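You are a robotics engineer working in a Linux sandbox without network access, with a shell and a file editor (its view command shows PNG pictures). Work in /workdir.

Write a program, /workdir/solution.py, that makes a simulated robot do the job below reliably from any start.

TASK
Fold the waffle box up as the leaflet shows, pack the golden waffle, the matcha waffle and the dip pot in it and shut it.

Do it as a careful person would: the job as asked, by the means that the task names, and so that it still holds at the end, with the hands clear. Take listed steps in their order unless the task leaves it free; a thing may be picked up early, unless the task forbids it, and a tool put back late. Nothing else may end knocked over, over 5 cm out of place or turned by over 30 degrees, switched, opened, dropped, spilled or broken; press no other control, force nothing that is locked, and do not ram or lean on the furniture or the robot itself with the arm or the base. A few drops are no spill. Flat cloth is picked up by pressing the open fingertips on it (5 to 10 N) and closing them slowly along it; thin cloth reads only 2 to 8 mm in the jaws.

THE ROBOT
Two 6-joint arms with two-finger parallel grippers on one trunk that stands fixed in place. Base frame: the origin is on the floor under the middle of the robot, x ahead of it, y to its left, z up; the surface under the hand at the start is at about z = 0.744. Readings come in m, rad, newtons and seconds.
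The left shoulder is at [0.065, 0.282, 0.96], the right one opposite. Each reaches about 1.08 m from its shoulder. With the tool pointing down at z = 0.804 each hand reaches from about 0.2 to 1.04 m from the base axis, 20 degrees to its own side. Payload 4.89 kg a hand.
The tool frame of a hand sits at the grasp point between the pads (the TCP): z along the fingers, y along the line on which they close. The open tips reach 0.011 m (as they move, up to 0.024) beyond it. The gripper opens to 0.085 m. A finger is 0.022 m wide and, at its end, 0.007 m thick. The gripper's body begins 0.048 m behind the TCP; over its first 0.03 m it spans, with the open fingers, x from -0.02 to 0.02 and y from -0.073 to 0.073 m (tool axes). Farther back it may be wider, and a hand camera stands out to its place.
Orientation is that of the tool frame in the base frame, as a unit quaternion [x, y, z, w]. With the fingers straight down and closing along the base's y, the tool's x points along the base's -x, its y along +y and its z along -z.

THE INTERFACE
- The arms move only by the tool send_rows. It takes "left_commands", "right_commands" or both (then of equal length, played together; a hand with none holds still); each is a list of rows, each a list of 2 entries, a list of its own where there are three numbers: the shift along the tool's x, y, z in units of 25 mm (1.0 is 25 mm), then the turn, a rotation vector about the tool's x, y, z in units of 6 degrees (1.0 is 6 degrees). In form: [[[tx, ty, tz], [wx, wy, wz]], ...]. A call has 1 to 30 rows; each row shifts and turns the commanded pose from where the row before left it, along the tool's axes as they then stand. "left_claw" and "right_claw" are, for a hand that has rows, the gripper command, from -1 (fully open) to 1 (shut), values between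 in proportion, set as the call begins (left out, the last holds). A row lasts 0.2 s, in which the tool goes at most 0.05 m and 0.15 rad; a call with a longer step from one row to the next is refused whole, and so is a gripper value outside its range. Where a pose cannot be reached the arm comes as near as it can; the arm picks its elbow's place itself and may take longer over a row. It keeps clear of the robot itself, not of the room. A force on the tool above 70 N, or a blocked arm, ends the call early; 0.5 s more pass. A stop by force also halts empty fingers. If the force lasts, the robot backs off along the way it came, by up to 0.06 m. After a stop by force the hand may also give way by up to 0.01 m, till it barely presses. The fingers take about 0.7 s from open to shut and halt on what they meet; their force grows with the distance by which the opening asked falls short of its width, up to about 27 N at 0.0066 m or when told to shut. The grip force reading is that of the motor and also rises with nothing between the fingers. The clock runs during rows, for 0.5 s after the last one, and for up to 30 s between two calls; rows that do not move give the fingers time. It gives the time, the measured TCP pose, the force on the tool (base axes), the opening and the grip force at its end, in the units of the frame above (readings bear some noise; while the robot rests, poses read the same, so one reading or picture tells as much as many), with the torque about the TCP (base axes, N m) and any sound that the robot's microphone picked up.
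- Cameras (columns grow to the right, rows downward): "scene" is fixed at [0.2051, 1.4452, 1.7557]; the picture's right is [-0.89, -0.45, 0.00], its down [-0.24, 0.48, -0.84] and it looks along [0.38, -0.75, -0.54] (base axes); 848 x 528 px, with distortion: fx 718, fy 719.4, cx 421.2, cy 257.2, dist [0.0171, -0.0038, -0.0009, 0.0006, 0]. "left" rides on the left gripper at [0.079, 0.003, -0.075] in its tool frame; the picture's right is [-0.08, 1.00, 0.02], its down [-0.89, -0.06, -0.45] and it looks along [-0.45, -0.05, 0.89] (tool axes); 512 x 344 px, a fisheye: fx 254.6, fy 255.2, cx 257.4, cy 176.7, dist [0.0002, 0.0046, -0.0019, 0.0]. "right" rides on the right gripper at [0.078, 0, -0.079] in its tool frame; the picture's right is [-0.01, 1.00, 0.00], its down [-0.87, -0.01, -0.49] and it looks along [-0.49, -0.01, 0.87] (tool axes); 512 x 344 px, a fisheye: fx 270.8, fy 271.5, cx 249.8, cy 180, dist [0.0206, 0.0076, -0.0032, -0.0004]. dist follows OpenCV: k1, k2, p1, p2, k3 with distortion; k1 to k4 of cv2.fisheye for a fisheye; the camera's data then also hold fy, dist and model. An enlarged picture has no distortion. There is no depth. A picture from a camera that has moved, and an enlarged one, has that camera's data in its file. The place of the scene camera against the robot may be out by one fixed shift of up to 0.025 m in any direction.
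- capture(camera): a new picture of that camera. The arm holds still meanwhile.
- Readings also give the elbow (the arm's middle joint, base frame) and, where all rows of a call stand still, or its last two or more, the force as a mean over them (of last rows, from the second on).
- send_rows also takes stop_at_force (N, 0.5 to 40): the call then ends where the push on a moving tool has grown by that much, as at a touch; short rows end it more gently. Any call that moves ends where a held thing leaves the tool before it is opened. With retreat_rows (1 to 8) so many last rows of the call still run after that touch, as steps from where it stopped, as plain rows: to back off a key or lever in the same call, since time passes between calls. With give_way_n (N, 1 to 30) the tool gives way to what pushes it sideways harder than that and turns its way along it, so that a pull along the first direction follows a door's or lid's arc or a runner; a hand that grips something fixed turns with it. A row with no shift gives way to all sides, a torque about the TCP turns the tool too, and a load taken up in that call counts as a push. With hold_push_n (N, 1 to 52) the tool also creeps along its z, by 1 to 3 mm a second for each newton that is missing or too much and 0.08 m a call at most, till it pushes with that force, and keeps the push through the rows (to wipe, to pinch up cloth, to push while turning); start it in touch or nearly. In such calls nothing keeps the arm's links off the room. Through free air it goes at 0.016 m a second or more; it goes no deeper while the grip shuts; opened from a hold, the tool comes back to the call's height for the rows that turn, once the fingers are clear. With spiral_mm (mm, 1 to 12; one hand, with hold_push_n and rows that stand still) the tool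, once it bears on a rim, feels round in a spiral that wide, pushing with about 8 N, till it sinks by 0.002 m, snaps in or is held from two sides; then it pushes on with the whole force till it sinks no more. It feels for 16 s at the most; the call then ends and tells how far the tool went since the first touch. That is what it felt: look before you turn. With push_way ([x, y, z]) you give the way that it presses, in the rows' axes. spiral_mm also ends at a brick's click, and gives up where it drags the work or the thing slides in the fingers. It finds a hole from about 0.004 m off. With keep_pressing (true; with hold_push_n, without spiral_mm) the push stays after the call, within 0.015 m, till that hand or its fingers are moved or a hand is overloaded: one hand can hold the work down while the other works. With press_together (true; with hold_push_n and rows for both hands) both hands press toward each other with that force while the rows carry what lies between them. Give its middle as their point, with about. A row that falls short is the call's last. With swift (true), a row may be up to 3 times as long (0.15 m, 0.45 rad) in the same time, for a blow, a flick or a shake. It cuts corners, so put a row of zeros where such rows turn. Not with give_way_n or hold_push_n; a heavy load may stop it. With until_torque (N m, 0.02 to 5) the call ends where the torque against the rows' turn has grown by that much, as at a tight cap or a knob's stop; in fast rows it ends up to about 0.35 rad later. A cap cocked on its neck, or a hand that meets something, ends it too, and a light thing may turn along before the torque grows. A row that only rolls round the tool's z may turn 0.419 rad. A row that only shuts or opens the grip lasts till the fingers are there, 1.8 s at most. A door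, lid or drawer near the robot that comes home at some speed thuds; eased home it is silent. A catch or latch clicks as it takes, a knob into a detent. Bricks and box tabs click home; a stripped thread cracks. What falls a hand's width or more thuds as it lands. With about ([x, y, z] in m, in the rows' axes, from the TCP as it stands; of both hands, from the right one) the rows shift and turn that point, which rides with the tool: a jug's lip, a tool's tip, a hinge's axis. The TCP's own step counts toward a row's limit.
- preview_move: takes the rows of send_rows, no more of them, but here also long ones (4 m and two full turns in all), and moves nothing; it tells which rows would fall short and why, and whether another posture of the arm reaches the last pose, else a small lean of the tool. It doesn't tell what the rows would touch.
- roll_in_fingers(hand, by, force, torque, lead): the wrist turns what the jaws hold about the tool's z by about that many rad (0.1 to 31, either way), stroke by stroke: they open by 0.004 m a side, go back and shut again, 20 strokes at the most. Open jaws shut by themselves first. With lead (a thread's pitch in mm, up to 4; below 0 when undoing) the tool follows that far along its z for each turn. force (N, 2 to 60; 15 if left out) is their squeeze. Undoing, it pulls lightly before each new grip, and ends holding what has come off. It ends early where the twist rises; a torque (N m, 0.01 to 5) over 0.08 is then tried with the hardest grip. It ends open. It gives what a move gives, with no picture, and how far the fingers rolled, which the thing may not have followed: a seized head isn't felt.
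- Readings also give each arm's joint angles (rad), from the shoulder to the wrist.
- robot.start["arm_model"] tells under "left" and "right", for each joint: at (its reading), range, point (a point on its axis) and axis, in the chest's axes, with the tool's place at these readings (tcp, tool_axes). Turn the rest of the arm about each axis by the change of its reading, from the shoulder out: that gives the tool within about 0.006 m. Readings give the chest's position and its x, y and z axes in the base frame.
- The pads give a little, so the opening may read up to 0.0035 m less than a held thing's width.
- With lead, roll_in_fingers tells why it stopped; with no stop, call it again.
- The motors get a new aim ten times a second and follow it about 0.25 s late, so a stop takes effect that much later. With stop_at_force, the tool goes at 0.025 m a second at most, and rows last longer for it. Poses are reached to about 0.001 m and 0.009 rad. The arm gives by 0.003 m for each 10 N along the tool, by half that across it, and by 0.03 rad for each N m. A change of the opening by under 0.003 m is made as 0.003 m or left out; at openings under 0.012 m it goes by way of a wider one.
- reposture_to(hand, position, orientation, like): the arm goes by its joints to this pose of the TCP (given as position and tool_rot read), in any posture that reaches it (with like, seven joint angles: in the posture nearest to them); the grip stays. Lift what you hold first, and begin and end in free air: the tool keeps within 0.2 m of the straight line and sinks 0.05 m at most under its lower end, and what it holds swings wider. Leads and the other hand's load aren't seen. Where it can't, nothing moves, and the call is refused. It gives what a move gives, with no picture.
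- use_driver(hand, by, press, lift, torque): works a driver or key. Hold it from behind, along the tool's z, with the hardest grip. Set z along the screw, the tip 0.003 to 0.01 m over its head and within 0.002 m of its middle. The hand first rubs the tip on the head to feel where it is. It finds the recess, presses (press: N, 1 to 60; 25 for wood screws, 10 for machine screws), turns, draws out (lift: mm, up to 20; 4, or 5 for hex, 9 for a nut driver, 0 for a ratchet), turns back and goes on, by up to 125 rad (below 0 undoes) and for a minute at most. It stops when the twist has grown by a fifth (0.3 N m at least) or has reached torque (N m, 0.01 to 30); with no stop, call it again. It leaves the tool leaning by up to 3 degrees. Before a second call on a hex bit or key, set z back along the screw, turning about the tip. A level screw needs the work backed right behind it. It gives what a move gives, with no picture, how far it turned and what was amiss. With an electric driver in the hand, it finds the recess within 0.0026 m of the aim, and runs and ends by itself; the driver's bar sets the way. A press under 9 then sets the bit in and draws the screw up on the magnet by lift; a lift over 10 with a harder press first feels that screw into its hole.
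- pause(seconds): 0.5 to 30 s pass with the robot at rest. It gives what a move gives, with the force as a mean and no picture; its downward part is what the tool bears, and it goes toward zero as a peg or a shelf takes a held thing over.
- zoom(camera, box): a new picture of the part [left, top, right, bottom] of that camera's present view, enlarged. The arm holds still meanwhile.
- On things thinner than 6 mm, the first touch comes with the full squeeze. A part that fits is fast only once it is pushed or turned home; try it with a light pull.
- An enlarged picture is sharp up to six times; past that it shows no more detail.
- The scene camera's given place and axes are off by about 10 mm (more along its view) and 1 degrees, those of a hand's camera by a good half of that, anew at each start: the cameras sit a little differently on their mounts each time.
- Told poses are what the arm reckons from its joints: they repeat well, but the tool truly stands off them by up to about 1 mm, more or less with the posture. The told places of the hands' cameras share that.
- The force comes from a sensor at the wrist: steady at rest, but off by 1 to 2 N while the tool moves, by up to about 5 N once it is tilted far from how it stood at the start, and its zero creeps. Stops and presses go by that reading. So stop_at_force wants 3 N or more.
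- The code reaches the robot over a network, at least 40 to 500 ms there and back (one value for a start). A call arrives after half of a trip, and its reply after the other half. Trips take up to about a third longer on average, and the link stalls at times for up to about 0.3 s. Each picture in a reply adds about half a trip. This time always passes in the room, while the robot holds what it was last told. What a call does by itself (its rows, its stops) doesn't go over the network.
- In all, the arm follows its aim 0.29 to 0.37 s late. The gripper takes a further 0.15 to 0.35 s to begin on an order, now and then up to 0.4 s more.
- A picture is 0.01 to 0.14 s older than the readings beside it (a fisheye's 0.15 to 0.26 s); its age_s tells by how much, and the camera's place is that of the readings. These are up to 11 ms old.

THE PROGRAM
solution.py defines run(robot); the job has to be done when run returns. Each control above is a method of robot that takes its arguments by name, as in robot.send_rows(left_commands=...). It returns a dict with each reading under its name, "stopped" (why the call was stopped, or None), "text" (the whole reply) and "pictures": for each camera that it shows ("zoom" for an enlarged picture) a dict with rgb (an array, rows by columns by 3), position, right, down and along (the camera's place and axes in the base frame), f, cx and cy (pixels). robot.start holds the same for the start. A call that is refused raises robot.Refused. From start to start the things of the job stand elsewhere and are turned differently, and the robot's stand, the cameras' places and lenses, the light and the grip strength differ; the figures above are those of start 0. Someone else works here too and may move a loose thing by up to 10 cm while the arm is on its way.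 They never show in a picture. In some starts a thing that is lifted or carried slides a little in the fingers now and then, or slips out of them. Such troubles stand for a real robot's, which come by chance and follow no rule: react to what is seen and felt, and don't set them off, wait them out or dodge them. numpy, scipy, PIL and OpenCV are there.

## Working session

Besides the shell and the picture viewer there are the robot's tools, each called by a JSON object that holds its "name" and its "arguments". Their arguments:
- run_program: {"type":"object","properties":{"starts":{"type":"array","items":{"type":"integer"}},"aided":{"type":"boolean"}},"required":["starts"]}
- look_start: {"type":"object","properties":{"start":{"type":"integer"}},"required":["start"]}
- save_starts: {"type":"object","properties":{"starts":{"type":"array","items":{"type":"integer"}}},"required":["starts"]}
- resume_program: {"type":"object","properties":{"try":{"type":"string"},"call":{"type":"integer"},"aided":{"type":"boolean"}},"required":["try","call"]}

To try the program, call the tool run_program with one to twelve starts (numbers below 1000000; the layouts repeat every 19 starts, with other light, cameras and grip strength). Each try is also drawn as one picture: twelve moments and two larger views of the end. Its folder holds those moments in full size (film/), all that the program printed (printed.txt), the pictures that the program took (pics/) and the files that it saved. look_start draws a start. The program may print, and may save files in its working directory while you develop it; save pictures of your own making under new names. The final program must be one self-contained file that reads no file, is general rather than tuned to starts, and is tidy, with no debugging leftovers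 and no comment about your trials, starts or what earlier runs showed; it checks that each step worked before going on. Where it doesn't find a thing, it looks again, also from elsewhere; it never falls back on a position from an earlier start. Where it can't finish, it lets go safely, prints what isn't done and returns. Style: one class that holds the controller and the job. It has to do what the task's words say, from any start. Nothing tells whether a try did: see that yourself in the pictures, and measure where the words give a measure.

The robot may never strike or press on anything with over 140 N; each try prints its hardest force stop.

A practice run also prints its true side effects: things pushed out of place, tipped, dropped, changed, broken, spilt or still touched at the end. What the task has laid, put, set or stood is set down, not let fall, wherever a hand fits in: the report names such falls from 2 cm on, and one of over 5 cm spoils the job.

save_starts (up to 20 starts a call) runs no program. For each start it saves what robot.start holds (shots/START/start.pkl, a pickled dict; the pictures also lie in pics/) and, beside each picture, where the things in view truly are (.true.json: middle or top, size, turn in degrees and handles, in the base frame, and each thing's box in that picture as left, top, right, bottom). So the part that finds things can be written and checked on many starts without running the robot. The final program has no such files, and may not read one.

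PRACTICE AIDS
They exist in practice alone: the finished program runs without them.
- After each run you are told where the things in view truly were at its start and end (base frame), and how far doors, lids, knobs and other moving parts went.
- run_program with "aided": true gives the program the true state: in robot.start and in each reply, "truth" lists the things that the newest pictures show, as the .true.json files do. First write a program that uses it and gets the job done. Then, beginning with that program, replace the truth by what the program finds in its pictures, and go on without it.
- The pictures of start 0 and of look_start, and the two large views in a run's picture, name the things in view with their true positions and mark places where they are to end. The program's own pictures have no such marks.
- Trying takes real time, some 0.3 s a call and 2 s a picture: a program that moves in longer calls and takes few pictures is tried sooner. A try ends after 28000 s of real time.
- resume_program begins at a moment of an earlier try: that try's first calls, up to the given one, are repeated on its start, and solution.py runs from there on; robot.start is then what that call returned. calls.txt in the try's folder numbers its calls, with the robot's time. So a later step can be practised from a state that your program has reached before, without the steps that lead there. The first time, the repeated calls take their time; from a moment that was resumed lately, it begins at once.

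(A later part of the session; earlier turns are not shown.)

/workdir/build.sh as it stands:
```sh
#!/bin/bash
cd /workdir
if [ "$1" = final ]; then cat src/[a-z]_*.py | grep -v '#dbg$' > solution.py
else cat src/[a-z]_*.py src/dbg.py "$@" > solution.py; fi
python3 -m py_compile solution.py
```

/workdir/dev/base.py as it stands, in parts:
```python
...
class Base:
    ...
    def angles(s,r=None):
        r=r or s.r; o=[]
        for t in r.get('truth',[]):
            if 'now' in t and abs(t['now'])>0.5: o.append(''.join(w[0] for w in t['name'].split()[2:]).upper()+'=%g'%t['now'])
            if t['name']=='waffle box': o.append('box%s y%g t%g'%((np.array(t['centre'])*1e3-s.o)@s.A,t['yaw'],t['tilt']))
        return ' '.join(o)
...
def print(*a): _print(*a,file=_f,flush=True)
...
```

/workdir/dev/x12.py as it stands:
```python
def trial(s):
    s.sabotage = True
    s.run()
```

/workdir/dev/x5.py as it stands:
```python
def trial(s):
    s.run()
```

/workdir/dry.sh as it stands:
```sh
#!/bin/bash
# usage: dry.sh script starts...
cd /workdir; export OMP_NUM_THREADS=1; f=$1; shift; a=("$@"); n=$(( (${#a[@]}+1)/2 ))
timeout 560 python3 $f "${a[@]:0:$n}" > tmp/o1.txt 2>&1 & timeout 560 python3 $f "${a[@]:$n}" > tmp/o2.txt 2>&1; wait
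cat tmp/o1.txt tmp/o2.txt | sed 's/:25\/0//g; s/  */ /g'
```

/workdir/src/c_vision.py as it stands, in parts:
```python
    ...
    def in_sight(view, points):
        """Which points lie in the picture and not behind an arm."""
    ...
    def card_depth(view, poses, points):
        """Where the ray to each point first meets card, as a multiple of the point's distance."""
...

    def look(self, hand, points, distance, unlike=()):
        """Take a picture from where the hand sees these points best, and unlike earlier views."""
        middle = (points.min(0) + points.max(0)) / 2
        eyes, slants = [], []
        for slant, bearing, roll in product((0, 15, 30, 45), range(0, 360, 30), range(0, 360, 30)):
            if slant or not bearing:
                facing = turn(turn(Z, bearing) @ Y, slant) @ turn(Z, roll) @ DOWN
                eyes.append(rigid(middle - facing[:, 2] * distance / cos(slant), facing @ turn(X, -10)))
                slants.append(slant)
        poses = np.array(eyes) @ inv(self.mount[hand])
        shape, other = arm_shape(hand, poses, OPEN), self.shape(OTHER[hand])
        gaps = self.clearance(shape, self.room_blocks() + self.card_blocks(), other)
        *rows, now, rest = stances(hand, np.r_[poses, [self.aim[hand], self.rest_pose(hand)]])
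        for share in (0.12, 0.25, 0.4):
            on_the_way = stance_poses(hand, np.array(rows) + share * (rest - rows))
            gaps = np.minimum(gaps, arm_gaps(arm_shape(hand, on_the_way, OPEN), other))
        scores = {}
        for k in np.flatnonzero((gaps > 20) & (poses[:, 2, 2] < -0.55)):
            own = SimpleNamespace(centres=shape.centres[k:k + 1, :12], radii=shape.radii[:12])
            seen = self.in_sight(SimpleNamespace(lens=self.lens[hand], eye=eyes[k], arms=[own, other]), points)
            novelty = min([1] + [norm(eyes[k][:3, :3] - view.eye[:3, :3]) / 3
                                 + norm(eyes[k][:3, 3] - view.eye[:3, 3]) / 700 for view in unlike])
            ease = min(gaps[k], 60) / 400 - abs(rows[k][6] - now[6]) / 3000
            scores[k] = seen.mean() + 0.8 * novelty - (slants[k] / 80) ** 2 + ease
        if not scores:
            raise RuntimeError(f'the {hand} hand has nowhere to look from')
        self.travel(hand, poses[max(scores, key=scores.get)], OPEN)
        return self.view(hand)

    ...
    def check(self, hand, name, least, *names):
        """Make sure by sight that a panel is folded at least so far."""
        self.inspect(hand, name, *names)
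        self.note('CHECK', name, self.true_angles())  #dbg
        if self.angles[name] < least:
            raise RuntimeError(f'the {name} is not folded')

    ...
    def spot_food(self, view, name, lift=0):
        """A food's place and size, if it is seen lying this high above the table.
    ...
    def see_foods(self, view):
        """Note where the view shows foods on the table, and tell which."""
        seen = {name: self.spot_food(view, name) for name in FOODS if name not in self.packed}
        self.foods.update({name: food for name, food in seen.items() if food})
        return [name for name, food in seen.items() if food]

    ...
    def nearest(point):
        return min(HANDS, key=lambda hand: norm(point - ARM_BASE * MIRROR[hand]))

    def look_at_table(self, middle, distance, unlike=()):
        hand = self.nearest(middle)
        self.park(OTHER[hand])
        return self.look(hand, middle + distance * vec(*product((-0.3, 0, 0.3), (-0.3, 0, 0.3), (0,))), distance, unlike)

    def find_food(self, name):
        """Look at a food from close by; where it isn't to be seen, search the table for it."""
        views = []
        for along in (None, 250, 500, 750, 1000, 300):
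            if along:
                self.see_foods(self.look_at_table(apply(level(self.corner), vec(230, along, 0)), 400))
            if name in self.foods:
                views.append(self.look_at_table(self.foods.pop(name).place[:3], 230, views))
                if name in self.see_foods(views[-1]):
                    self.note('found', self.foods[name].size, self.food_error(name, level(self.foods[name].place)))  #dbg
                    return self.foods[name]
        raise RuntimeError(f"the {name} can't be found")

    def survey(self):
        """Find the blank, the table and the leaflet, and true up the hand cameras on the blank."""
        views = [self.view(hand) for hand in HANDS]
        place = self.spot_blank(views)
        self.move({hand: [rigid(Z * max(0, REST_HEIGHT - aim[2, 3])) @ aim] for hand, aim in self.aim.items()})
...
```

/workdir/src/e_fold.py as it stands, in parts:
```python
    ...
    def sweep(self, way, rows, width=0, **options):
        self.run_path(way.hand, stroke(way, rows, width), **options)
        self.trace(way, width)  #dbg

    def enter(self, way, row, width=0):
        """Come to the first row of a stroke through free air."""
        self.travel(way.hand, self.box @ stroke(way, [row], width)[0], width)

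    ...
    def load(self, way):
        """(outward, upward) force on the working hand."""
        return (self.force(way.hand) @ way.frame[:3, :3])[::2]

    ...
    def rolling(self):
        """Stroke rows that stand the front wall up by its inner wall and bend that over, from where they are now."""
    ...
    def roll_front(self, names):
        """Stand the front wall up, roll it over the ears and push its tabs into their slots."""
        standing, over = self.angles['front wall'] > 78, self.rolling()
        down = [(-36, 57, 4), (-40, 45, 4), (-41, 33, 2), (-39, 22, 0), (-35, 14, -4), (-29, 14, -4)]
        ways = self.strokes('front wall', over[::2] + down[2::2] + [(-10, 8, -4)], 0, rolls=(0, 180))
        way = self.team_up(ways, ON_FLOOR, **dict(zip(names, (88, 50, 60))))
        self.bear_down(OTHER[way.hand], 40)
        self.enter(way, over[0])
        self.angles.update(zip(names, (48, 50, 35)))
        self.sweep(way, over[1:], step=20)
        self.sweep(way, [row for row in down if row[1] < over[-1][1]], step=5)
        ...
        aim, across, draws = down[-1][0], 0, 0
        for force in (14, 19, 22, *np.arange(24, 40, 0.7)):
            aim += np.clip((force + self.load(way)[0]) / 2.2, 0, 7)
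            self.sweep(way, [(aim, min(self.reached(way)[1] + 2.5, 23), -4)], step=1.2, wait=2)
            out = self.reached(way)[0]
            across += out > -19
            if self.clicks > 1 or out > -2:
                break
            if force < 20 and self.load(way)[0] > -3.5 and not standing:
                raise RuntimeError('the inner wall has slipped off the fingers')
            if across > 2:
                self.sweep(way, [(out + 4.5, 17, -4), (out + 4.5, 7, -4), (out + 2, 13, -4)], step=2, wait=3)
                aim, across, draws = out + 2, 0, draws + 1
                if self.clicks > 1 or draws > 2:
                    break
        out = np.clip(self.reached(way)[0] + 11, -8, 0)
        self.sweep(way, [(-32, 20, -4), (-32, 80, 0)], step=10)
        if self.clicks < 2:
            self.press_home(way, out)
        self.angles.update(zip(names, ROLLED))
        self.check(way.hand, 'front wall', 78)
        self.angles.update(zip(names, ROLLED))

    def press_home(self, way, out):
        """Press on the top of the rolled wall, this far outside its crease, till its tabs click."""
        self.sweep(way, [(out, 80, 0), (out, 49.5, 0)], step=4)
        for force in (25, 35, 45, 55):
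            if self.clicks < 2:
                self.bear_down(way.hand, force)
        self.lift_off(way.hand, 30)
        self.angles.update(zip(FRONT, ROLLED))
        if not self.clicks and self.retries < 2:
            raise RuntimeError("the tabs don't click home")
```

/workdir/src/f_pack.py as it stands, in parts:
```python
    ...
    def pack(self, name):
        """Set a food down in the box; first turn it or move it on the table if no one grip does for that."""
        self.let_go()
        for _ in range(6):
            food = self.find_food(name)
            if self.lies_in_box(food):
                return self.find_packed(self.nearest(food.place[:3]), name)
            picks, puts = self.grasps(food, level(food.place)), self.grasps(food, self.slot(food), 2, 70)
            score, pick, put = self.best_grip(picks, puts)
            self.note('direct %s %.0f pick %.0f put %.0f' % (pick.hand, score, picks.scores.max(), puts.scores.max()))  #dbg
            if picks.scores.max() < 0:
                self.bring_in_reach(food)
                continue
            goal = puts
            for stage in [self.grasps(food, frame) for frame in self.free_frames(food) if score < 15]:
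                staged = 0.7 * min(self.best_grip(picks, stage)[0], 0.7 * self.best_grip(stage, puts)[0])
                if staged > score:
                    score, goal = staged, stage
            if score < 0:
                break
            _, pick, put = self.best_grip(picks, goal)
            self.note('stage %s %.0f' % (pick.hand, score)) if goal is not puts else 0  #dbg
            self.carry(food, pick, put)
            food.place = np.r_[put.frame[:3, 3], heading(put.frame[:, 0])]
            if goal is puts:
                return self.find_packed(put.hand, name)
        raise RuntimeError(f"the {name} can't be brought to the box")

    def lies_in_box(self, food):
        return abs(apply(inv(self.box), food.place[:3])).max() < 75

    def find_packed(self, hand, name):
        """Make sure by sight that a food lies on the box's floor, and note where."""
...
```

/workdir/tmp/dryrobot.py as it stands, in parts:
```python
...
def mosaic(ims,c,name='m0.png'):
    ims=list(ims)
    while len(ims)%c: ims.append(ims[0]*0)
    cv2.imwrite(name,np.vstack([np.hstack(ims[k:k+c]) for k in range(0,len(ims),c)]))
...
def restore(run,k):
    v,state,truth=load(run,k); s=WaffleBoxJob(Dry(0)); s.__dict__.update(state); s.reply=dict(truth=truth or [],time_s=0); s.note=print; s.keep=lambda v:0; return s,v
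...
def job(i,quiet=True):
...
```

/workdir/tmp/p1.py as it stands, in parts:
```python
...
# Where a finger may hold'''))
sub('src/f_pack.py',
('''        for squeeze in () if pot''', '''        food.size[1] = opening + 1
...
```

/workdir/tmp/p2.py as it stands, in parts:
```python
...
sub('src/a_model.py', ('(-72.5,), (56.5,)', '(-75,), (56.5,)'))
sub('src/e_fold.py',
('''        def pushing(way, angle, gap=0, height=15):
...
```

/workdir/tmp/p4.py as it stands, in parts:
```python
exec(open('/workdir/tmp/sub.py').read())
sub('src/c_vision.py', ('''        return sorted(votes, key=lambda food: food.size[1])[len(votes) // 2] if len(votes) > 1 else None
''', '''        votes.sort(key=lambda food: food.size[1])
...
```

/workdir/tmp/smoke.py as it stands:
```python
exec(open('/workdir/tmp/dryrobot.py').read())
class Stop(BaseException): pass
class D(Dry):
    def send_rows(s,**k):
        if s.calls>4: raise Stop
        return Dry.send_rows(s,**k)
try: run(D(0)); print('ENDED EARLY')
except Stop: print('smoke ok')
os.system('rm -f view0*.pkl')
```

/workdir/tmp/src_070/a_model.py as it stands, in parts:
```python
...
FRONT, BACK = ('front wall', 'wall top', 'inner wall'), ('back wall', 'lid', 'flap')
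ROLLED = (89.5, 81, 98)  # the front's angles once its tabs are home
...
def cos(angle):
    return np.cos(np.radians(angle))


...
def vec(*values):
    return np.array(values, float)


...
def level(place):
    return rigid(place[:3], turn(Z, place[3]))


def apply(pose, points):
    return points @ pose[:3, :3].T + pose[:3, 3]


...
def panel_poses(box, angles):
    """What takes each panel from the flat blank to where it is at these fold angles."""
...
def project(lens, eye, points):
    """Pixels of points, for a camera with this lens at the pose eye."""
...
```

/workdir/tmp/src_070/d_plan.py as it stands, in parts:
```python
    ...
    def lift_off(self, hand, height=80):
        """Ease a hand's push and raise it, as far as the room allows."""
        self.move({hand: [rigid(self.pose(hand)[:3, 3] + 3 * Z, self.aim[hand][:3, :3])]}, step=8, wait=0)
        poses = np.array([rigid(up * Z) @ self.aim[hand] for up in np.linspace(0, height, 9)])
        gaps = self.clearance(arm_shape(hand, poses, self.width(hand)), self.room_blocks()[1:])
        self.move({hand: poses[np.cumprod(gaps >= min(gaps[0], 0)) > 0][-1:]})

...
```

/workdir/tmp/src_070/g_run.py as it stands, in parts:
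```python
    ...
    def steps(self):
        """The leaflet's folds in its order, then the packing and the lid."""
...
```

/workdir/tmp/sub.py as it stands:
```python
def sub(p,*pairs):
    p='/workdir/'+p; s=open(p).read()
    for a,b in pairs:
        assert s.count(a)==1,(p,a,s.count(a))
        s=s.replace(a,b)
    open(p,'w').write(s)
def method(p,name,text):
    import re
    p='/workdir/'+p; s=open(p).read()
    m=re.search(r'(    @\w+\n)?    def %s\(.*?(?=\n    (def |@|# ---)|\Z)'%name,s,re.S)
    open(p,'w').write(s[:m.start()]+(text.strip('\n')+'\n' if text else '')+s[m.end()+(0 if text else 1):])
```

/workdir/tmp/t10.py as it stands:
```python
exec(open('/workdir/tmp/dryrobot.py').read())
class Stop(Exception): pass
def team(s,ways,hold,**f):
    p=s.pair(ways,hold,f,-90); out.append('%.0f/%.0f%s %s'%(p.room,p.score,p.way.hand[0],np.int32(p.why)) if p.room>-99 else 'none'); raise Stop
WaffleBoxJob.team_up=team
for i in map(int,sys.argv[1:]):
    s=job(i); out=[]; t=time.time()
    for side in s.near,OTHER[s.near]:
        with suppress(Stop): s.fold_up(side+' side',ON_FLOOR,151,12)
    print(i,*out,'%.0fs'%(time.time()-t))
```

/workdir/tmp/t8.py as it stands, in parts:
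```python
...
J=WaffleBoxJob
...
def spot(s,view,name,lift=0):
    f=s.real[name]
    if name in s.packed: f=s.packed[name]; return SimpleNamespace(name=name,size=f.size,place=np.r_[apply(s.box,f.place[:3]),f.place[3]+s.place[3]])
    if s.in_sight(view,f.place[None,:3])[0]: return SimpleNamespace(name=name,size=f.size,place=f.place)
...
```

{"name": "run_program", "arguments": {"starts": [134,140,148,151], "aided": true}}

```text
start 134: the program ran to its end; ended at 3006 s after 1008 calls; force stops 0; side effects: none; picture: runs/071_start134/film.png
truly, at the start (base frame, m): waffle box middle [0.839, 0.011, 0.742], turned 169.0 degrees; golden waffle middle [0.869, -0.385, 0.75], turned -44.0 degrees; waffle box inside top [0.839, 0.009, 0.744], turned 169.0 degrees; matcha waffle middle [0.648, -0.347, 0.75], turned 113.0 degrees; dip pot middle [0.958, -0.382, 0.753], turned 70.0 degrees; waffle box right front ear middle [0.743, 0.134, 0.742], turned to -0.0 degrees (shut 90.0, open 0.0); waffle box right side middle [0.723, 0.034, 0.742], turned to -0.0 degrees (shut 90.0, open 0.0); waffle box lid flap middle [0.782, -0.278, 0.742], turned to 0.0 degrees (shut 90.0, open 0.0); waffle box right back ear middle [0.704, -0.067, 0.742], turned to 0.0 degrees (shut 90.0, open 0.0); waffle box right lid wing middle [0.695, -0.169, 0.742], turned to 0.0 degrees (shut 90.0, open 0.0); waffle box front wall middle [0.859, 0.112, 0.742], turned to -0.0 degrees (shut 90.0, open 0.0); waffle box wall top middle [0.865, 0.142, 0.742], turned to -0.0 degrees (shut 90.0, open 0.0); waffle box inner wall middle [0.87, 0.171, 0.742], turned to -0.0 degrees (shut 90.0, open 0.0); waffle box lid middle [0.8, -0.186, 0.742], turned to 0.0 degrees (shut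 90.0, open 0.0); waffle box back wall middle [0.819, -0.09, 0.742], turned to -0.0 degrees (shut 90.0, open 0.0)
truly, at the end (base frame, m): waffle box middle [0.68, 0.172, 0.742], turned -177.0 degrees; golden waffle middle [0.735, 0.17, 0.753], turned 93.0 degrees; waffle box inside top [0.68, 0.17, 0.744], turned -177.0 degrees; matcha waffle middle [0.687, 0.167, 0.753], turned 93.0 degrees
truly, parts that move: waffle box right front ear turns from 90 (shut) to 0 (open) degrees: -0 at the start, -28.1 to 144.2 on the way, 89.6 at the end; waffle box right side turns from 90 (shut) to 0 (open) degrees: -0 at the start, -0 to 146.9 on the way, 90.6 at the end; waffle box lid flap turns from 90 (shut) to 0 (open) degrees: 0 at the start, 0 to 116.1 on the way, 87.6 at the end; waffle box right back ear turns from 90 (shut) to 0 (open) degrees: 0 at the start, -28 to 145.9 on the way, 89.5 at the end; waffle box right lid wing turns from 90 (shut) to 0 (open) degrees: 0 at the start, 0 to 161.7 on the way, 95.1 at the end; waffle box front wall turns from 90 (shut) to 0 (open) degrees: -0 at the start, -0 to 90.5 on the way, 89.5 at the end; waffle box wall top turns from 90 (shut) to 0 (open) degrees: -0 at the start, -0 to 97.2 on the way, 81 at the end; waffle box inner wall turns from 90 (shut) to 0 (open) degrees: -0 at the start, -0 to 112.8 on the way, 98.1 at the end

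start 140: the program ran to its end; ended at 2881 s after 920 calls; force stops 0; side effects: none; picture: runs/071_start140/film.png
truly, at the start (base frame, m): waffle box middle [0.702, 0.353, 0.734], turned 53.0 degrees; golden waffle middle [0.917, 0.234, 0.742], turned 174.0 degrees; waffle box inside top [0.7, 0.354, 0.736], turned 53.0 degrees; matcha waffle middle [0.884, 0.067, 0.742], turned 32.0 degrees; dip pot middle [0.964, 0.033, 0.744], turned -9.0 degrees; waffle box lid middle [0.542, 0.475, 0.734], turned to 0.0 degrees (shut 90.0, open 0.0); waffle box back wall middle [0.62, 0.416, 0.734], turned to -0.0 degrees (shut 90.0, open 0.0); waffle box right lid wing middle [0.604, 0.562, 0.734], turned to 0.0 degrees (shut 90.0, open 0.0); waffle box lid flap middle [0.468, 0.532, 0.734], turned to 0.0 degrees (shut 90.0, open 0.0); waffle box right back ear middle [0.692, 0.509, 0.734], turned to 0.0 degrees (shut 90.0, open 0.0); waffle box left lid wing middle [0.474, 0.392, 0.734], turned to 0.0 degrees (shut 90.0, open 0.0); waffle box left back ear middle [0.549, 0.321, 0.734], turned to 0.0 degrees (shut 90.0, open 0.0); waffle box right side middle [0.773, 0.447, 0.734], turned to -0.0 degrees (shut 90.0, open 0.0); waffle box left side middle [0.63, 0.259, 0.734], turned to 0.0 degrees (shut 90.0, open 0.0); waffle box front wall middle [0.784, 0.29, 0.734], turned to -0.0 degrees (shut 90.0, open 0.0); waffle box right front ear middle [0.855, 0.384, 0.734], turned to -0.0 degrees (shut 90.0, open 0.0)
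truly, at the end (base frame, m): 
truly, parts that move: waffle box lid turns from 90 (shut) to 0 (open) degrees: 0 at the start, -0.1 to 91.8 on the way, 91.8 at the end; waffle box back wall turns from 90 (shut) to 0 (open) degrees: -0 at the start, -0.3 to 90.5 on the way, 87.6 at the end; waffle box right lid wing turns from 90 (shut) to 0 (open) degrees: 0 at the start, 0 to 159.5 on the way, 89.4 at the end; waffle box lid flap turns from 90 (shut) to 0 (open) degrees: 0 at the start, 0 to 117.7 on the way, 87.9 at the end; waffle box right back ear turns from 90 (shut) to 0 (open) degrees: 0 at the start, -41.7 to 144 on the way, 89.5 at the end; waffle box left lid wing turns from 90 (shut) to 0 (open) degrees: 0 at the start, 0 to 161.7 on the way, 94.4 at the end; waffle box left back ear turns from 90 (shut) to 0 (open) degrees: 0 at the start, -47.5 to 144.4 on the way, 89.5 at the end; waffle box right side turns from 90 (shut) to 0 (open) degrees: -0 at the start, -0 to 150 on the way, 90.1 at the end

start 148: the program ran to its end; ended at 1065 s after 363 calls; force stops 2, the hardest at 76 N; side effects: none; picture: runs/071_start148/film.png
truly, at the start (base frame, m): waffle box middle [0.809, 0.232, 0.736], turned 155.0 degrees; golden waffle middle [0.966, -0.262, 0.746], turned 3.0 degrees; waffle box inside top [0.808, 0.231, 0.738], turned 155.0 degrees; matcha waffle middle [0.824, -0.238, 0.746], turned 96.0 degrees; dip pot middle [0.939, -0.057, 0.746], turned -75.0 degrees; waffle box right front ear middle [0.744, 0.375, 0.736], turned to -0.0 degrees (shut 90.0, open 0.0); waffle box right side middle [0.701, 0.281, 0.736], turned to 0.0 degrees (shut 90.0, open 0.0); waffle box front wall middle [0.852, 0.326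, 0.736], turned to -0.0 degrees (shut 90.0, open 0.0); waffle box wall top middle [0.864, 0.353, 0.736], turned to -0.0 degrees (shut 90.0, open 0.0); waffle box inner wall middle [0.876, 0.38, 0.736], turned to -0.0 degrees (shut 90.0, open 0.0); waffle box right back ear middle [0.659, 0.188, 0.736], turned to 0.0 degrees (shut 90.0, open 0.0); waffle box lid flap middle [0.686, -0.036, 0.736], turned to 0.0 degrees (shut 90.0, open 0.0); waffle box back wall middle [0.766, 0.138, 0.736], turned to -0.0 degrees (shut 90.0, open 0.0); waffle box left front ear middle [0.959, 0.276, 0.736], turned to -0.0 degrees (shut 90.0, open 0.0); waffle box left side middle [0.916, 0.183, 0.736], turned to -0.0 degrees (shut 90.0, open 0.0); waffle box left lid wing middle [0.821, 0.002, 0.736], turned to 0.0 degrees (shut 90.0, open 0.0)
truly, at the end (base frame, m): waffle box middle [0.723, 0.294, 0.736], turned -169.0 degrees; golden waffle middle [0.966, -0.262, 0.746], turned 3.0 degrees; waffle box inside top [0.723, 0.292, 0.738], turned -169.0 degrees; matcha waffle middle [0.824, -0.238, 0.746], turned 96.0 degrees; dip pot middle [0.939, -0.057, 0.746], turned -75.0 degrees; waffle box right back ear middle [0.677, 0.207, 0.763], turned to 83.2 degrees (shut 90.0, open 0.0); waffle box left back ear middle [0.799, 0.232, 0.763], turned to 85.8 degrees (shut 90.0, open 0.0); waffle box back wall middle [0.743, 0.193, 0.736], turned to 0.1 degrees (shut 90.0, open 0.0); waffle box right side middle [0.633, 0.276, 0.763], turned to 89.7 degrees (shut 90.0, open 0.0); waffle box left side middle [0.813, 0.312, 0.763], turned to 89.8 degrees (shut 90.0, open 0.0); waffle box inner wall middle [0.706, 0.378, 0.796], turned to 48.6 degrees (shut 90.0, open 0.0); waffle box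 right front ear middle [0.647, 0.355, 0.763], turned to 87.0 degrees (shut 90.0, open 0.0); waffle box left front ear middle [0.77, 0.379, 0.763], turned to 87.1 degrees (shut 90.0, open 0.0); waffle box front wall middle [0.705, 0.386, 0.757], turned to 50.4 degrees (shut 90.0, open 0.0); waffle box wall top middle [0.702, 0.401, 0.781], turned to 53.5 degrees (shut 90.0, open 0.0); waffle box lid middle [0.762, 0.097, 0.736], turned to -0.1 degrees (shut 90.0, open 0.0)
truly, parts that move: waffle box right front ear turns from 90 (shut) to 0 (open) degrees: -0 at the start, -39.2 to 144.4 on the way, 87 at the end; waffle box right side turns from 90 (shut) to 0 (open) degrees: 0 at the start, 0 to 149.3 on the way, 89.7 at the end; waffle box front wall turns from 90 (shut) to 0 (open) degrees: -0 at the start, -0 to 90.5 on the way, 50.4 at the end; waffle box wall top turns from 90 (shut) to 0 (open) degrees: -0 at the start, -0 to 97.2 on the way, 53.5 at the end; waffle box inner wall turns from 90 (shut) to 0 (open) degrees: -0 at the start, -0 to 90.5 on the way, 48.6 at the end; waffle box right back ear turns from 90 (shut) to 0 (open) degrees: 0 at the start, -39.1 to 142.6 on the way, 83.2 at the end; waffle box lid flap turns from 90 (shut) to 0 (open) degrees: 0 at the start, 0 to 0 on the way, 0 at the end; waffle box back wall turns from 90 (shut) to 0 (open) degrees: -0 at the start, -0 to 0.1 on the way, 0.1 at the end
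Gave up because the left arm stopped: stopped in row 10 (left hand): the force on the tool passed its limit at 74 N (the readings are from after the stop); the commanded pose is now the measured one. Not done: roll front (front wall, wall top, inner wall); break wall (back wall, lid, flap); fold up (right wing); fold up (left wing); fold up (flap); pack (golden waffle); push aside (golden waffle); pack (matcha waffle); push aside (matcha waffle); pack (dip pot); draw in (dip pot); raise lid (back wall, lid, flap); shut (back wall, lid, flap).

start 151: the program ran to its end; ended at 2742 s after 875 calls; force stops 0; side effects: none; picture: runs/071_start151/film.png
truly, at the start (base frame, m): waffle box middle [0.754, 0.427, 0.743], turned 77.0 degrees; golden waffle middle [0.831, 0.11, 0.751], turned -168.0 degrees; waffle box inside top [0.752, 0.427, 0.745], turned 77.0 degrees; matcha waffle middle [1.087, 0.278, 0.751], turned 82.0 degrees; dip pot middle [0.724, 0.192, 0.753], turned 62.0 degrees; waffle box lid flap middle [0.466, 0.492, 0.743], turned to 0.0 degrees (shut 90.0, open 0.0); waffle box lid middle [0.557, 0.471, 0.743], turned to 0.0 degrees (shut 90.0, open 0.0); waffle box left lid wing middle [0.53, 0.368, 0.743], turned to 0.0 degrees (shut 90.0, open 0.0); waffle box right lid wing middle [0.578, 0.577, 0.743], turned to 0.0 degrees (shut 90.0, open 0.0); waffle box back wall middle [0.653, 0.45, 0.743], turned to -0.0 degrees (shut 90.0, open 0.0); waffle box left back ear middle [0.628, 0.335, 0.743], turned to 0.0 degrees (shut 90.0, open 0.0); waffle box right back ear middle [0.68, 0.565, 0.743], turned to 0.0 degrees (shut 90.0, open 0.0); waffle box left side middle [0.728, 0.312, 0.743], turned to -0.0 degrees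 (shut 90.0, open 0.0); waffle box right side middle [0.78, 0.542, 0.743], turned to -0.0 degrees (shut 90.0, open 0.0)
truly, at the end (base frame, m): 
truly, parts that move: waffle box lid flap turns from 90 (shut) to 0 (open) degrees: 0 at the start, 0 to 120.7 on the way, 88.2 at the end; waffle box lid turns from 90 (shut) to 0 (open) degrees: 0 at the start, 0 to 91.4 on the way, 91.4 at the end; waffle box left lid wing turns from 90 (shut) to 0 (open) degrees: 0 at the start, 0 to 160.2 on the way, 94.3 at the end; waffle box right lid wing turns from 90 (shut) to 0 (open) degrees: 0 at the start, 0 to 158.6 on the way, 89.3 at the end; waffle box back wall turns from 90 (shut) to 0 (open) degrees: -0 at the start, -0.2 to 90.5 on the way, 87.5 at the end; waffle box left back ear turns from 90 (shut) to 0 (open) degrees: 0 at the start, -34.9 to 144.4 on the way, 89.5 at the end; waffle box right back ear turns from 90 (shut) to 0 (open) degrees: 0 at the start, -41.9 to 146 on the way, 89.5 at the end; waffle box left side turns from 90 (shut) to 0 (open) degrees: -0 at the start, -0 to 148.4 on the way, 89.9 at the end
```

```bash
cd /workdir; awk '/TROUBLE sabotage/{f=1} f' runs/071_start148/log.txt | grep -v " view \|resync" | sed 's/  */ /g; s/\[ /[/g; s/ \]/]/g; s/true-est.*yaw [-0-9.]* t0//; s/ H \[.*//' | cut -c1-140; for i in 134 140 151; do grep TROUBLE runs/071_start$i/log.txt | cut -c1-90; done
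```

```text
781 TROUBLE sabotage
781 STEP roll_front ('front wall', 'wall top', 'inner wall')
810 box 0.43 0.49 0.45 0.49  FW 49/? WT 50/? IW 35/30
818 box 0.53 0.53 0.56 0.53  FW 51/? WT 56/? IW 26/30
818 team left room 21 cost 0 hold 1
843 press r at [-4.2 27.3 9.3] err [-3.2 -0.2 29.9] F [-0.2 0.9 47.8] w0.0 FW=50 IW=30.1 LFE=87 RFE=87 WT=53.4 
849 box 0.67 0.67 0.68 0.67  FW 50/50 IW 27/30
852 press r at [-3.2 27. 9.2] err [-3.5 -0.7 25.9] F [-1.5 0.4 40.9] w0.0 
864 sw l [-29.5 48.5] F [6.4 19.7] FW=80.5 IW=55.5 LFE=94.9 LS=92 RFE=94.7 RS=91.9 WT=67
867 sw l [-30.8 13.6] F [-1.9 -1.6] FW=88.4 IW=86.2 LFE=89.6 RFE=89.5 RS=90.8 WT=76.2
869 sw l [-25.7 15.2] F [-3.2 -1.8] IW=90.5 WT=78.1
869 TROUBLE the inner wall has slipped off the fingers
869 STEP roll_front ('front wall', 'wall top', 'inner wall')
897 box 0.43 0.49 0.53 0.43  FW 59/? WT 51/? IW 47/48
906 box 0.57 0.57 0.54 0.57  FW 50/? WT 68/? IW 33/48
906 team left room 21 cost 0 hold 1
930 press r at [-3.7 27.2 9.3] err [-2.8 -0.9 29.4] F [1.5 0.1 48.3] w0.0 FW=50.2 IW=48.5 LFE=87 LS=89.8 RFE=87 RS=89.7 WT=53.5 
936 box 0.67 0.66 0.68 0.67  FW 48/50 IW 36/48
940 press r at [-2. 26.7 9.2] err [-2.6 -0.8 25.3] F [0.3 -0.5 41.8] w0.0 
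952 sw l [-27.9 52.7] F [8.2 28.9] FW=74.1 IW=57.6 LFE=106.5 LS=92 RFE=88.8 WT=59
954 >> ['stopped in row 9 (left hand): the force on the tool passed its limit at 76 N (the readings are from after the stop); the commanded 
954 stop l at [-2.6 -38.5 50.7] err [0. 0. 0.] F [5.5 -3.4 8.3] w0.0 FW=85 IW=59.1 LFE=115.8 WT=51.8 
954 stop r at [-2.8 26.9 9.8] err [-3.3 -0.6 25.8] F [3. 0.6 6.9] w0.0 
957 TROUBLE the left arm stopped: stopped in row 9 (left hand): the force on the tool passed its limit at 76 N (the readings are from after 
957 STEP roll_front ('front wall', 'wall top', 'inner wall')
987 box 0.53 0.54 0.57 0.53  FW 57/? WT 64/? IW 34/49
997 box 0.66 0.62 0.66 0.66  FW 47/? WT 71/? IW 32/49
997 team left room 25 cost 8 hold 1
1026 press r at [-9.2 31.8 8.1] err [-4.1 -0.8 31.] F [-0.4 -0.4 47.7] w0.0 FW=50.3 IW=48.6 LFE=87 LS=89.8 RFE=87 WT=53.5 
1034 box 0.70 0.70 0.70 0.70  FW 48/50 IW 28/49
1037 press r at [-9.6 32.3 7.9] err [-3.7 -0.3 27.7] F [-0. 0.4 42.] w0.0 
1048 sw l [-28.6 49.9] F [8.9 26.9] FW=75.5 IW=60.2 LFE=103.1 LS=92 RFE=102.3 RS=92 WT=57.4
1050 >> ['stopped in row 10 (left hand): the force on the tool passed its limit at 74 N (the readings are from after the stop); the commande
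1050 stop l at [3.9 -37.7 49.] err [0. 0. 0.] F [6.2 -1.4 9.3] w0.0 FW=87.4 IW=64 LFE=110.9 RFE=89.5 RS=90.3 WT=49.7 
1050 stop r at [-10.4 32.4 8.6] err [-4.3 -0.3 28.3] F [1.7 1.5 5.] w0.0 
1053 TROUBLE the left arm stopped: stopped in row 10 (left hand): the force on the tool passed its limit at 74 N (the readings are from afte
900 TROUBLE sabotage
1178 TROUBLE the back wall is not folded
1924 TROUBLE the golden waffle has slipped out
1059 TROUBLE sabotage
949 TROUBLE sabotage
```

```bash
cd /workdir && python3 - <<'EOF'
exec(open('/workdir/tmp/sub.py').read())
sub('src/e_fold.py',
('''            if force < 20 and self.load(way)[0] > -3.5 and not standing:
                raise RuntimeError('the inner wall has slipped off the fingers')
''',''),
("standing, over = self.angles['front wall'] > 78, self.rolling()","over = self.rolling()"),
('''        if self.clicks < 2:
            self.press_home(way, out)
        self.angles.update(zip(names, ROLLED))
        self.check(way.hand, 'front wall', 78)
        self.angles.update(zip(names, ROLLED))
''','''        self.angles.update(zip(names, ROLLED))
        self.check(way.hand, 'front wall', 78)
        self.angles.update(zip(names, ROLLED))
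        if self.clicks < 2:
            self.press_home(way, out)
'''),
('''        self.sweep(way, [(out, 80, 0), (out, 49.5, 0)], step=4)
''','''        self.enter(way, (out, 80, 0))
        self.sweep(way, [(out, 49.5, 0)], step=4)
'''),
('''        self.lift_off(way.hand, 30)
        self.angles.update(zip(FRONT, ROLLED))
''','''        self.lift_off(way.hand, 30)
'''))
EOF
./seg.sh 071_start134 1150 1180 | sed 's/ H \[.*//' | cut -c1-130; ./seg.sh 071_start134 1800 2500 | grep -v "resync\|box 0" | cut -c1-130 | head -24
```

```text
1150 sw r [-73.3 201.2] F [-0.5 -0.7]
1159 sw r [251.8 135.2] F [-0.3 -0.7]
1163 box 0.56 0.58 0.23 0.56 true-est [-0.2 1.4 -0.7] yaw 0.3 t0 BW 1/0 L -0/-0
1176 resync right [0.8 -1. -1.] 0.005
1178 box 0.58 0.58 0.37 0.58 true-est [-0.4 0.5 -0.7] yaw 0.2 t0 BW 2/0 L -1/-0
1178 CHECK back wall 
1178 TROUBLE the back wall is not folded
1178 STEP break_wall ('back wall', 'lid', 'flap')
1885 squeezed 1.0 N
1893 squeezed 1.8 N
1893 touch at 47.5, squeeze 6.2, 2.6 N
1907 >> ['heard: thud', 'stopped in row 27 (right hand): the held thing left the tool; the commanded pose is now the measured one'
1924 TROUBLE the golden waffle has slipped out
1924 STEP pack golden waffle
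1980 found [103.8 49. 21.] g: true-est [-1. 0.3 -0.2] yaw 0 t0 [103 48 20]
1980 direct left 24 pick 37 put 45
2000 food_shift [-3. 0. 0.] 0.88 g: true-est [-1. 0.3 -0.2] yaw 0 t0 [103 48 20] 0
2090 squeezed 1.2 N
2098 squeezed 1.0 N
2098 touch at 47.5, squeeze 6.2, 1.0 N
2118 food_shift [-3. 2. 0.] 0.90 g: true-est [-1.5 -0.7 -4.7] yaw -0 t1 [103 48 20] 0
2137 >> ["stopped in row 11 (left hand): the force on the tool changed by as much as was asked; the commanded pose now lies on the
2169 packed [103.9 49.4 21.] g: true-est [0.7 -0.6 -0.2] yaw -0 t0 [103 48 20]
2169 at [-20.1 3.9 3. -89.3]
2169 STEP push_aside golden waffle
2208 pushed l at [-18.4 4.2 5.6] err [0.1 0.1 0.] F [0.3 -0. -0.5] w40.6 true-est [0.1 -0.8 -0.7] yaw 0.2 t0
2230 packed [102.9 49.1 21.] g: true-est [0.7 -0.2 -0.2] yaw 2 t0 [103 48 20]
2230 at [-53.3 4.1 3. -91.4]
2230 STEP pack matcha waffle
2245 found [105.8 51.8 21.] m: true-est [-1. -0. -0.2] yaw 0 t0 [103 48 20]
2245 direct right 27 pick 41 put 31
2252 food_shift [0. 0. 0.] 1.00 m: true-est [-1. -0. -0.2] yaw 0 t0 [103 48 20] 0
```

```bash
cd /workdir; ./build.sh dev/x5.py; awk '$1>2058 && $1<2210' runs/070_start134/log.txt | grep " view " | awk '{printf "%s ", $3}'; cat > tmp/c5.py <<'EOF'
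exec(open('/workdir/tmp/dryrobot.py').read())
ims=[]
for k in map(int,sys.argv[2:]):
    s,v=restore(sys.argv[1],k); f=s.spot_food(v,'matcha waffle')
    p=vec((658,-83,750)); print(k,v.camera,np.int32(v.eye[:3,3]-p[0]),s.votes,f and (f.place,f.size),s.in_sight(v,p),s.card_depth(v,panel_poses(s.box,s.angles),p))
    q=np.int32(project(v.lens,v.eye,p)[0]); im=cv2.copyMakeBorder(np.uint8(v.rgb)[...,::-1],400,400,400,400,0)
    ims.append(cv2.resize(im[q[1]+330:q[1]+470,q[0]+330:q[0]+470],(160,160)))
mosaic(ims,8)
EOF
python3 tmp/c5.py 070_start134 $(awk '$1>2058 && $1<2123' runs/070_start134/log.txt | grep " view " | awk '{printf "%s ", $3}')
```

```text
70 71 72 73 74 75 76 77 78 79 80 81 82 70 right [ -13 -260  221] 0 None [False] [inf]
71 right [ 161 -305  390] 0 None [False] [inf]
72 right [154 -57 392] 0 None [ True] [0.7]
73 left [152 194 388] 0 None [ True] [0.8]
74 left [145 444 387] 0 None [False] [0.9]
75 right [ 160 -255  391] 0 None [False] [inf]
```

View /workdir/tmp/m0.png

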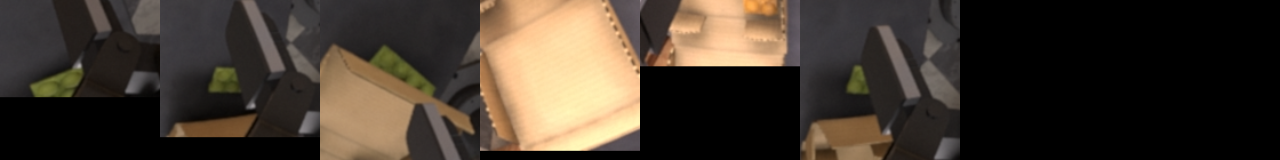

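```bash
cd /workdir && python3 - <<'EOF'
exec(open('/workdir/tmp/sub.py').read())
sub('src/c_vision.py',
('''    def look(self, hand, points, distance, unlike=()):
        """Take a picture from where the hand sees these points best, and unlike earlier views."""
''','''    def look(self, hand, points, distance, unlike=(), past_card=False):
        """Take a picture from where the hand sees these points best, and unlike earlier views."""
        card = panel_poses(self.box, self.angles) if past_card else {}
'''),
('''            seen = self.in_sight(SimpleNamespace(lens=self.lens[hand], eye=eyes[k], arms=[own, other]), points)
''','''            trial = SimpleNamespace(lens=self.lens[hand], eye=eyes[k], arms=[own, other])
            seen = self.in_sight(trial, points) & (self.card_depth(trial, card, points) > 0.95)
'''),
('''        return self.look(hand, middle + distance * vec(*product((-0.3, 0, 0.3), (-0.3, 0, 0.3), (0,))), distance, unlike)
''','''        points = middle + distance * vec(*product((-0.3, 0, 0.3), (-0.3, 0, 0.3), (0,)))
        return self.look(hand, points, distance, unlike, past_card=True)
'''))
method('src/c_vision.py','find_food','''    def find_food(self, name):
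        """Look at a food from close by; where it isn't to be seen, search the table, also under the lid."""
        stations = apply(level(self.corner), vec(*product((230,), (250, 500, 750, 1000), (0,))))
        stations = np.r_[stations[:2], apply(self.box, np.outer((230, 0), Y)), stations[2:]]
        far, close = [], []
        for station in (None, *np.roll(np.r_[stations, stations], -self.retries, 0)):
            if station is not None:
                far.append(self.look_at_table(station, 400 - 30 * self.retries, far[-6:-5]))
                self.see_foods(far[-1])
            food = self.foods.pop(name, None)
            for distance in (230, 260) if food else ():
                close.append(self.look_at_table(food.place[:3], distance, close))
                if name in self.see_foods(close[-1]):
                    self.note('found', self.foods[name].size, self.food_error(name, level(self.foods[name].place)))  #dbg
                    return self.foods[name]
        raise RuntimeError(f"the {name} can't be found")
''')
sub('src/f_pack.py',('''            if self.lies_in_box(food):
                return self.find_packed(self.nearest(food.place[:3]), name)
''','''            if self.lies_in_box(food):
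                food.place[2] += 3
                if name == 'dip pot' or abs(cos(food.place[3] - self.place[3])) < 0.5:
                    return self.find_packed(self.nearest(food.place[:3]), name)
'''))
EOF
./build.sh dev/x5.py; sed '/^for i in map/,$d' tmp/t8.py > tmp/t10.py; cat >> tmp/t10.py <<'EOF'
def spot2(s,view,name,lift=0):
    f=spot(s,view,name,lift)
    if f and not lift:
        P=apply(level(f.place),vec(*product((-.5,.5),(-.5,.5),(.4,)))*f.size)
        ok=(s.in_sight(view,P)&(s.card_depth(view,panel_poses(s.box,s.angles),P)>.97)).all()
        if name==s.subject: out.append('+' if ok else '-')
        if not ok: return None
        f.place=f.place.copy()
    return f
J.spot_food=spot2
for i in map(int,sys.argv[1:]):
  for where in ((20,225,80),(-25,0,20),(60,190,30)):
    s=job(i); out=[]; s.real=dict(s.foods)
    st,r=pickle.load(open('folded%d.pkl'%i,'rb')); s.__dict__.update(st); s.robot.r=r; s.holder=None; s.angles.update({'floor':0,'back wall':31,'lid':5})
    s.note=lambda *a: a[0].startswith(('pressed','found','packed','  at','touch','squeezed')) or out.append(' '.join(map(str,a)))
    for f,*a in s.steps()[12:16]:
        if f.__name__=='pack' and a[0][0]=='m':
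            out.clear(); s.real[a[0]]=SimpleNamespace(size=s.real[a[0]].size,place=np.r_[apply(s.box,vec(s.far*where[0],where[1],0)),s.place[3]+where[2]])
        s.subject=a[0]
        try: f(*a)
        except (RuntimeError,KeyError) as e: out.append('FAIL '+str(e)); s.carried=None
    print(i,where,' '.join(out)[:260],flush=True)
EOF
./dry.sh tmp/t10.py 1 2
```

```text
1 (20, 225, 80) + + direct left 3 pick 33 put 32 stage right 15 lean40 h62 + direct right 29 pick 45 put 31 lean4 h250
1 (-25, 0, 20) - - + + direct left 27 pick 43 put 32 lean0 h98
1 (60, 190, 30) + + direct left -65 pick -65 put 32 move by [ 22.1 40.6 0. -24. ] from -65 slide left room 25 cost 0 draw left 34 [30. 52.] + direct left -46 pick -46 put 31 draw left 31 [ -0. -60.] + direct left -47 pick -47 put 28 draw left 29 [-30. -52.] + direct left 
2 (20, 225, 80) + + direct left 4 pick 33 put 36 stage left 17 lean50 h320 travel left 31 lack 27.5 h62 FAIL the left arm has no free way FAIL 'matcha waffle'
2 (-25, 0, 20) + + direct left 31 pick 43 put 36 lean4 h100
2 (60, 190, 30) - - - - - - - - FAIL the matcha waffle can't be found FAIL 'matcha waffle'
```

```bash
cd /workdir; ./build.sh dev/x5.py && python3 tmp/smoke.py | tail -1; ./dry.sh tmp/t6.py 1 2 | grep -o "FAIL[^|]*\|Error.*"; ./dry.sh tmp/t8.py 1 2 9 18 | grep -o "FAIL[^|]*\|Error.*"; cp -r src tmp/src_072
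```

```text
smoke ok
```

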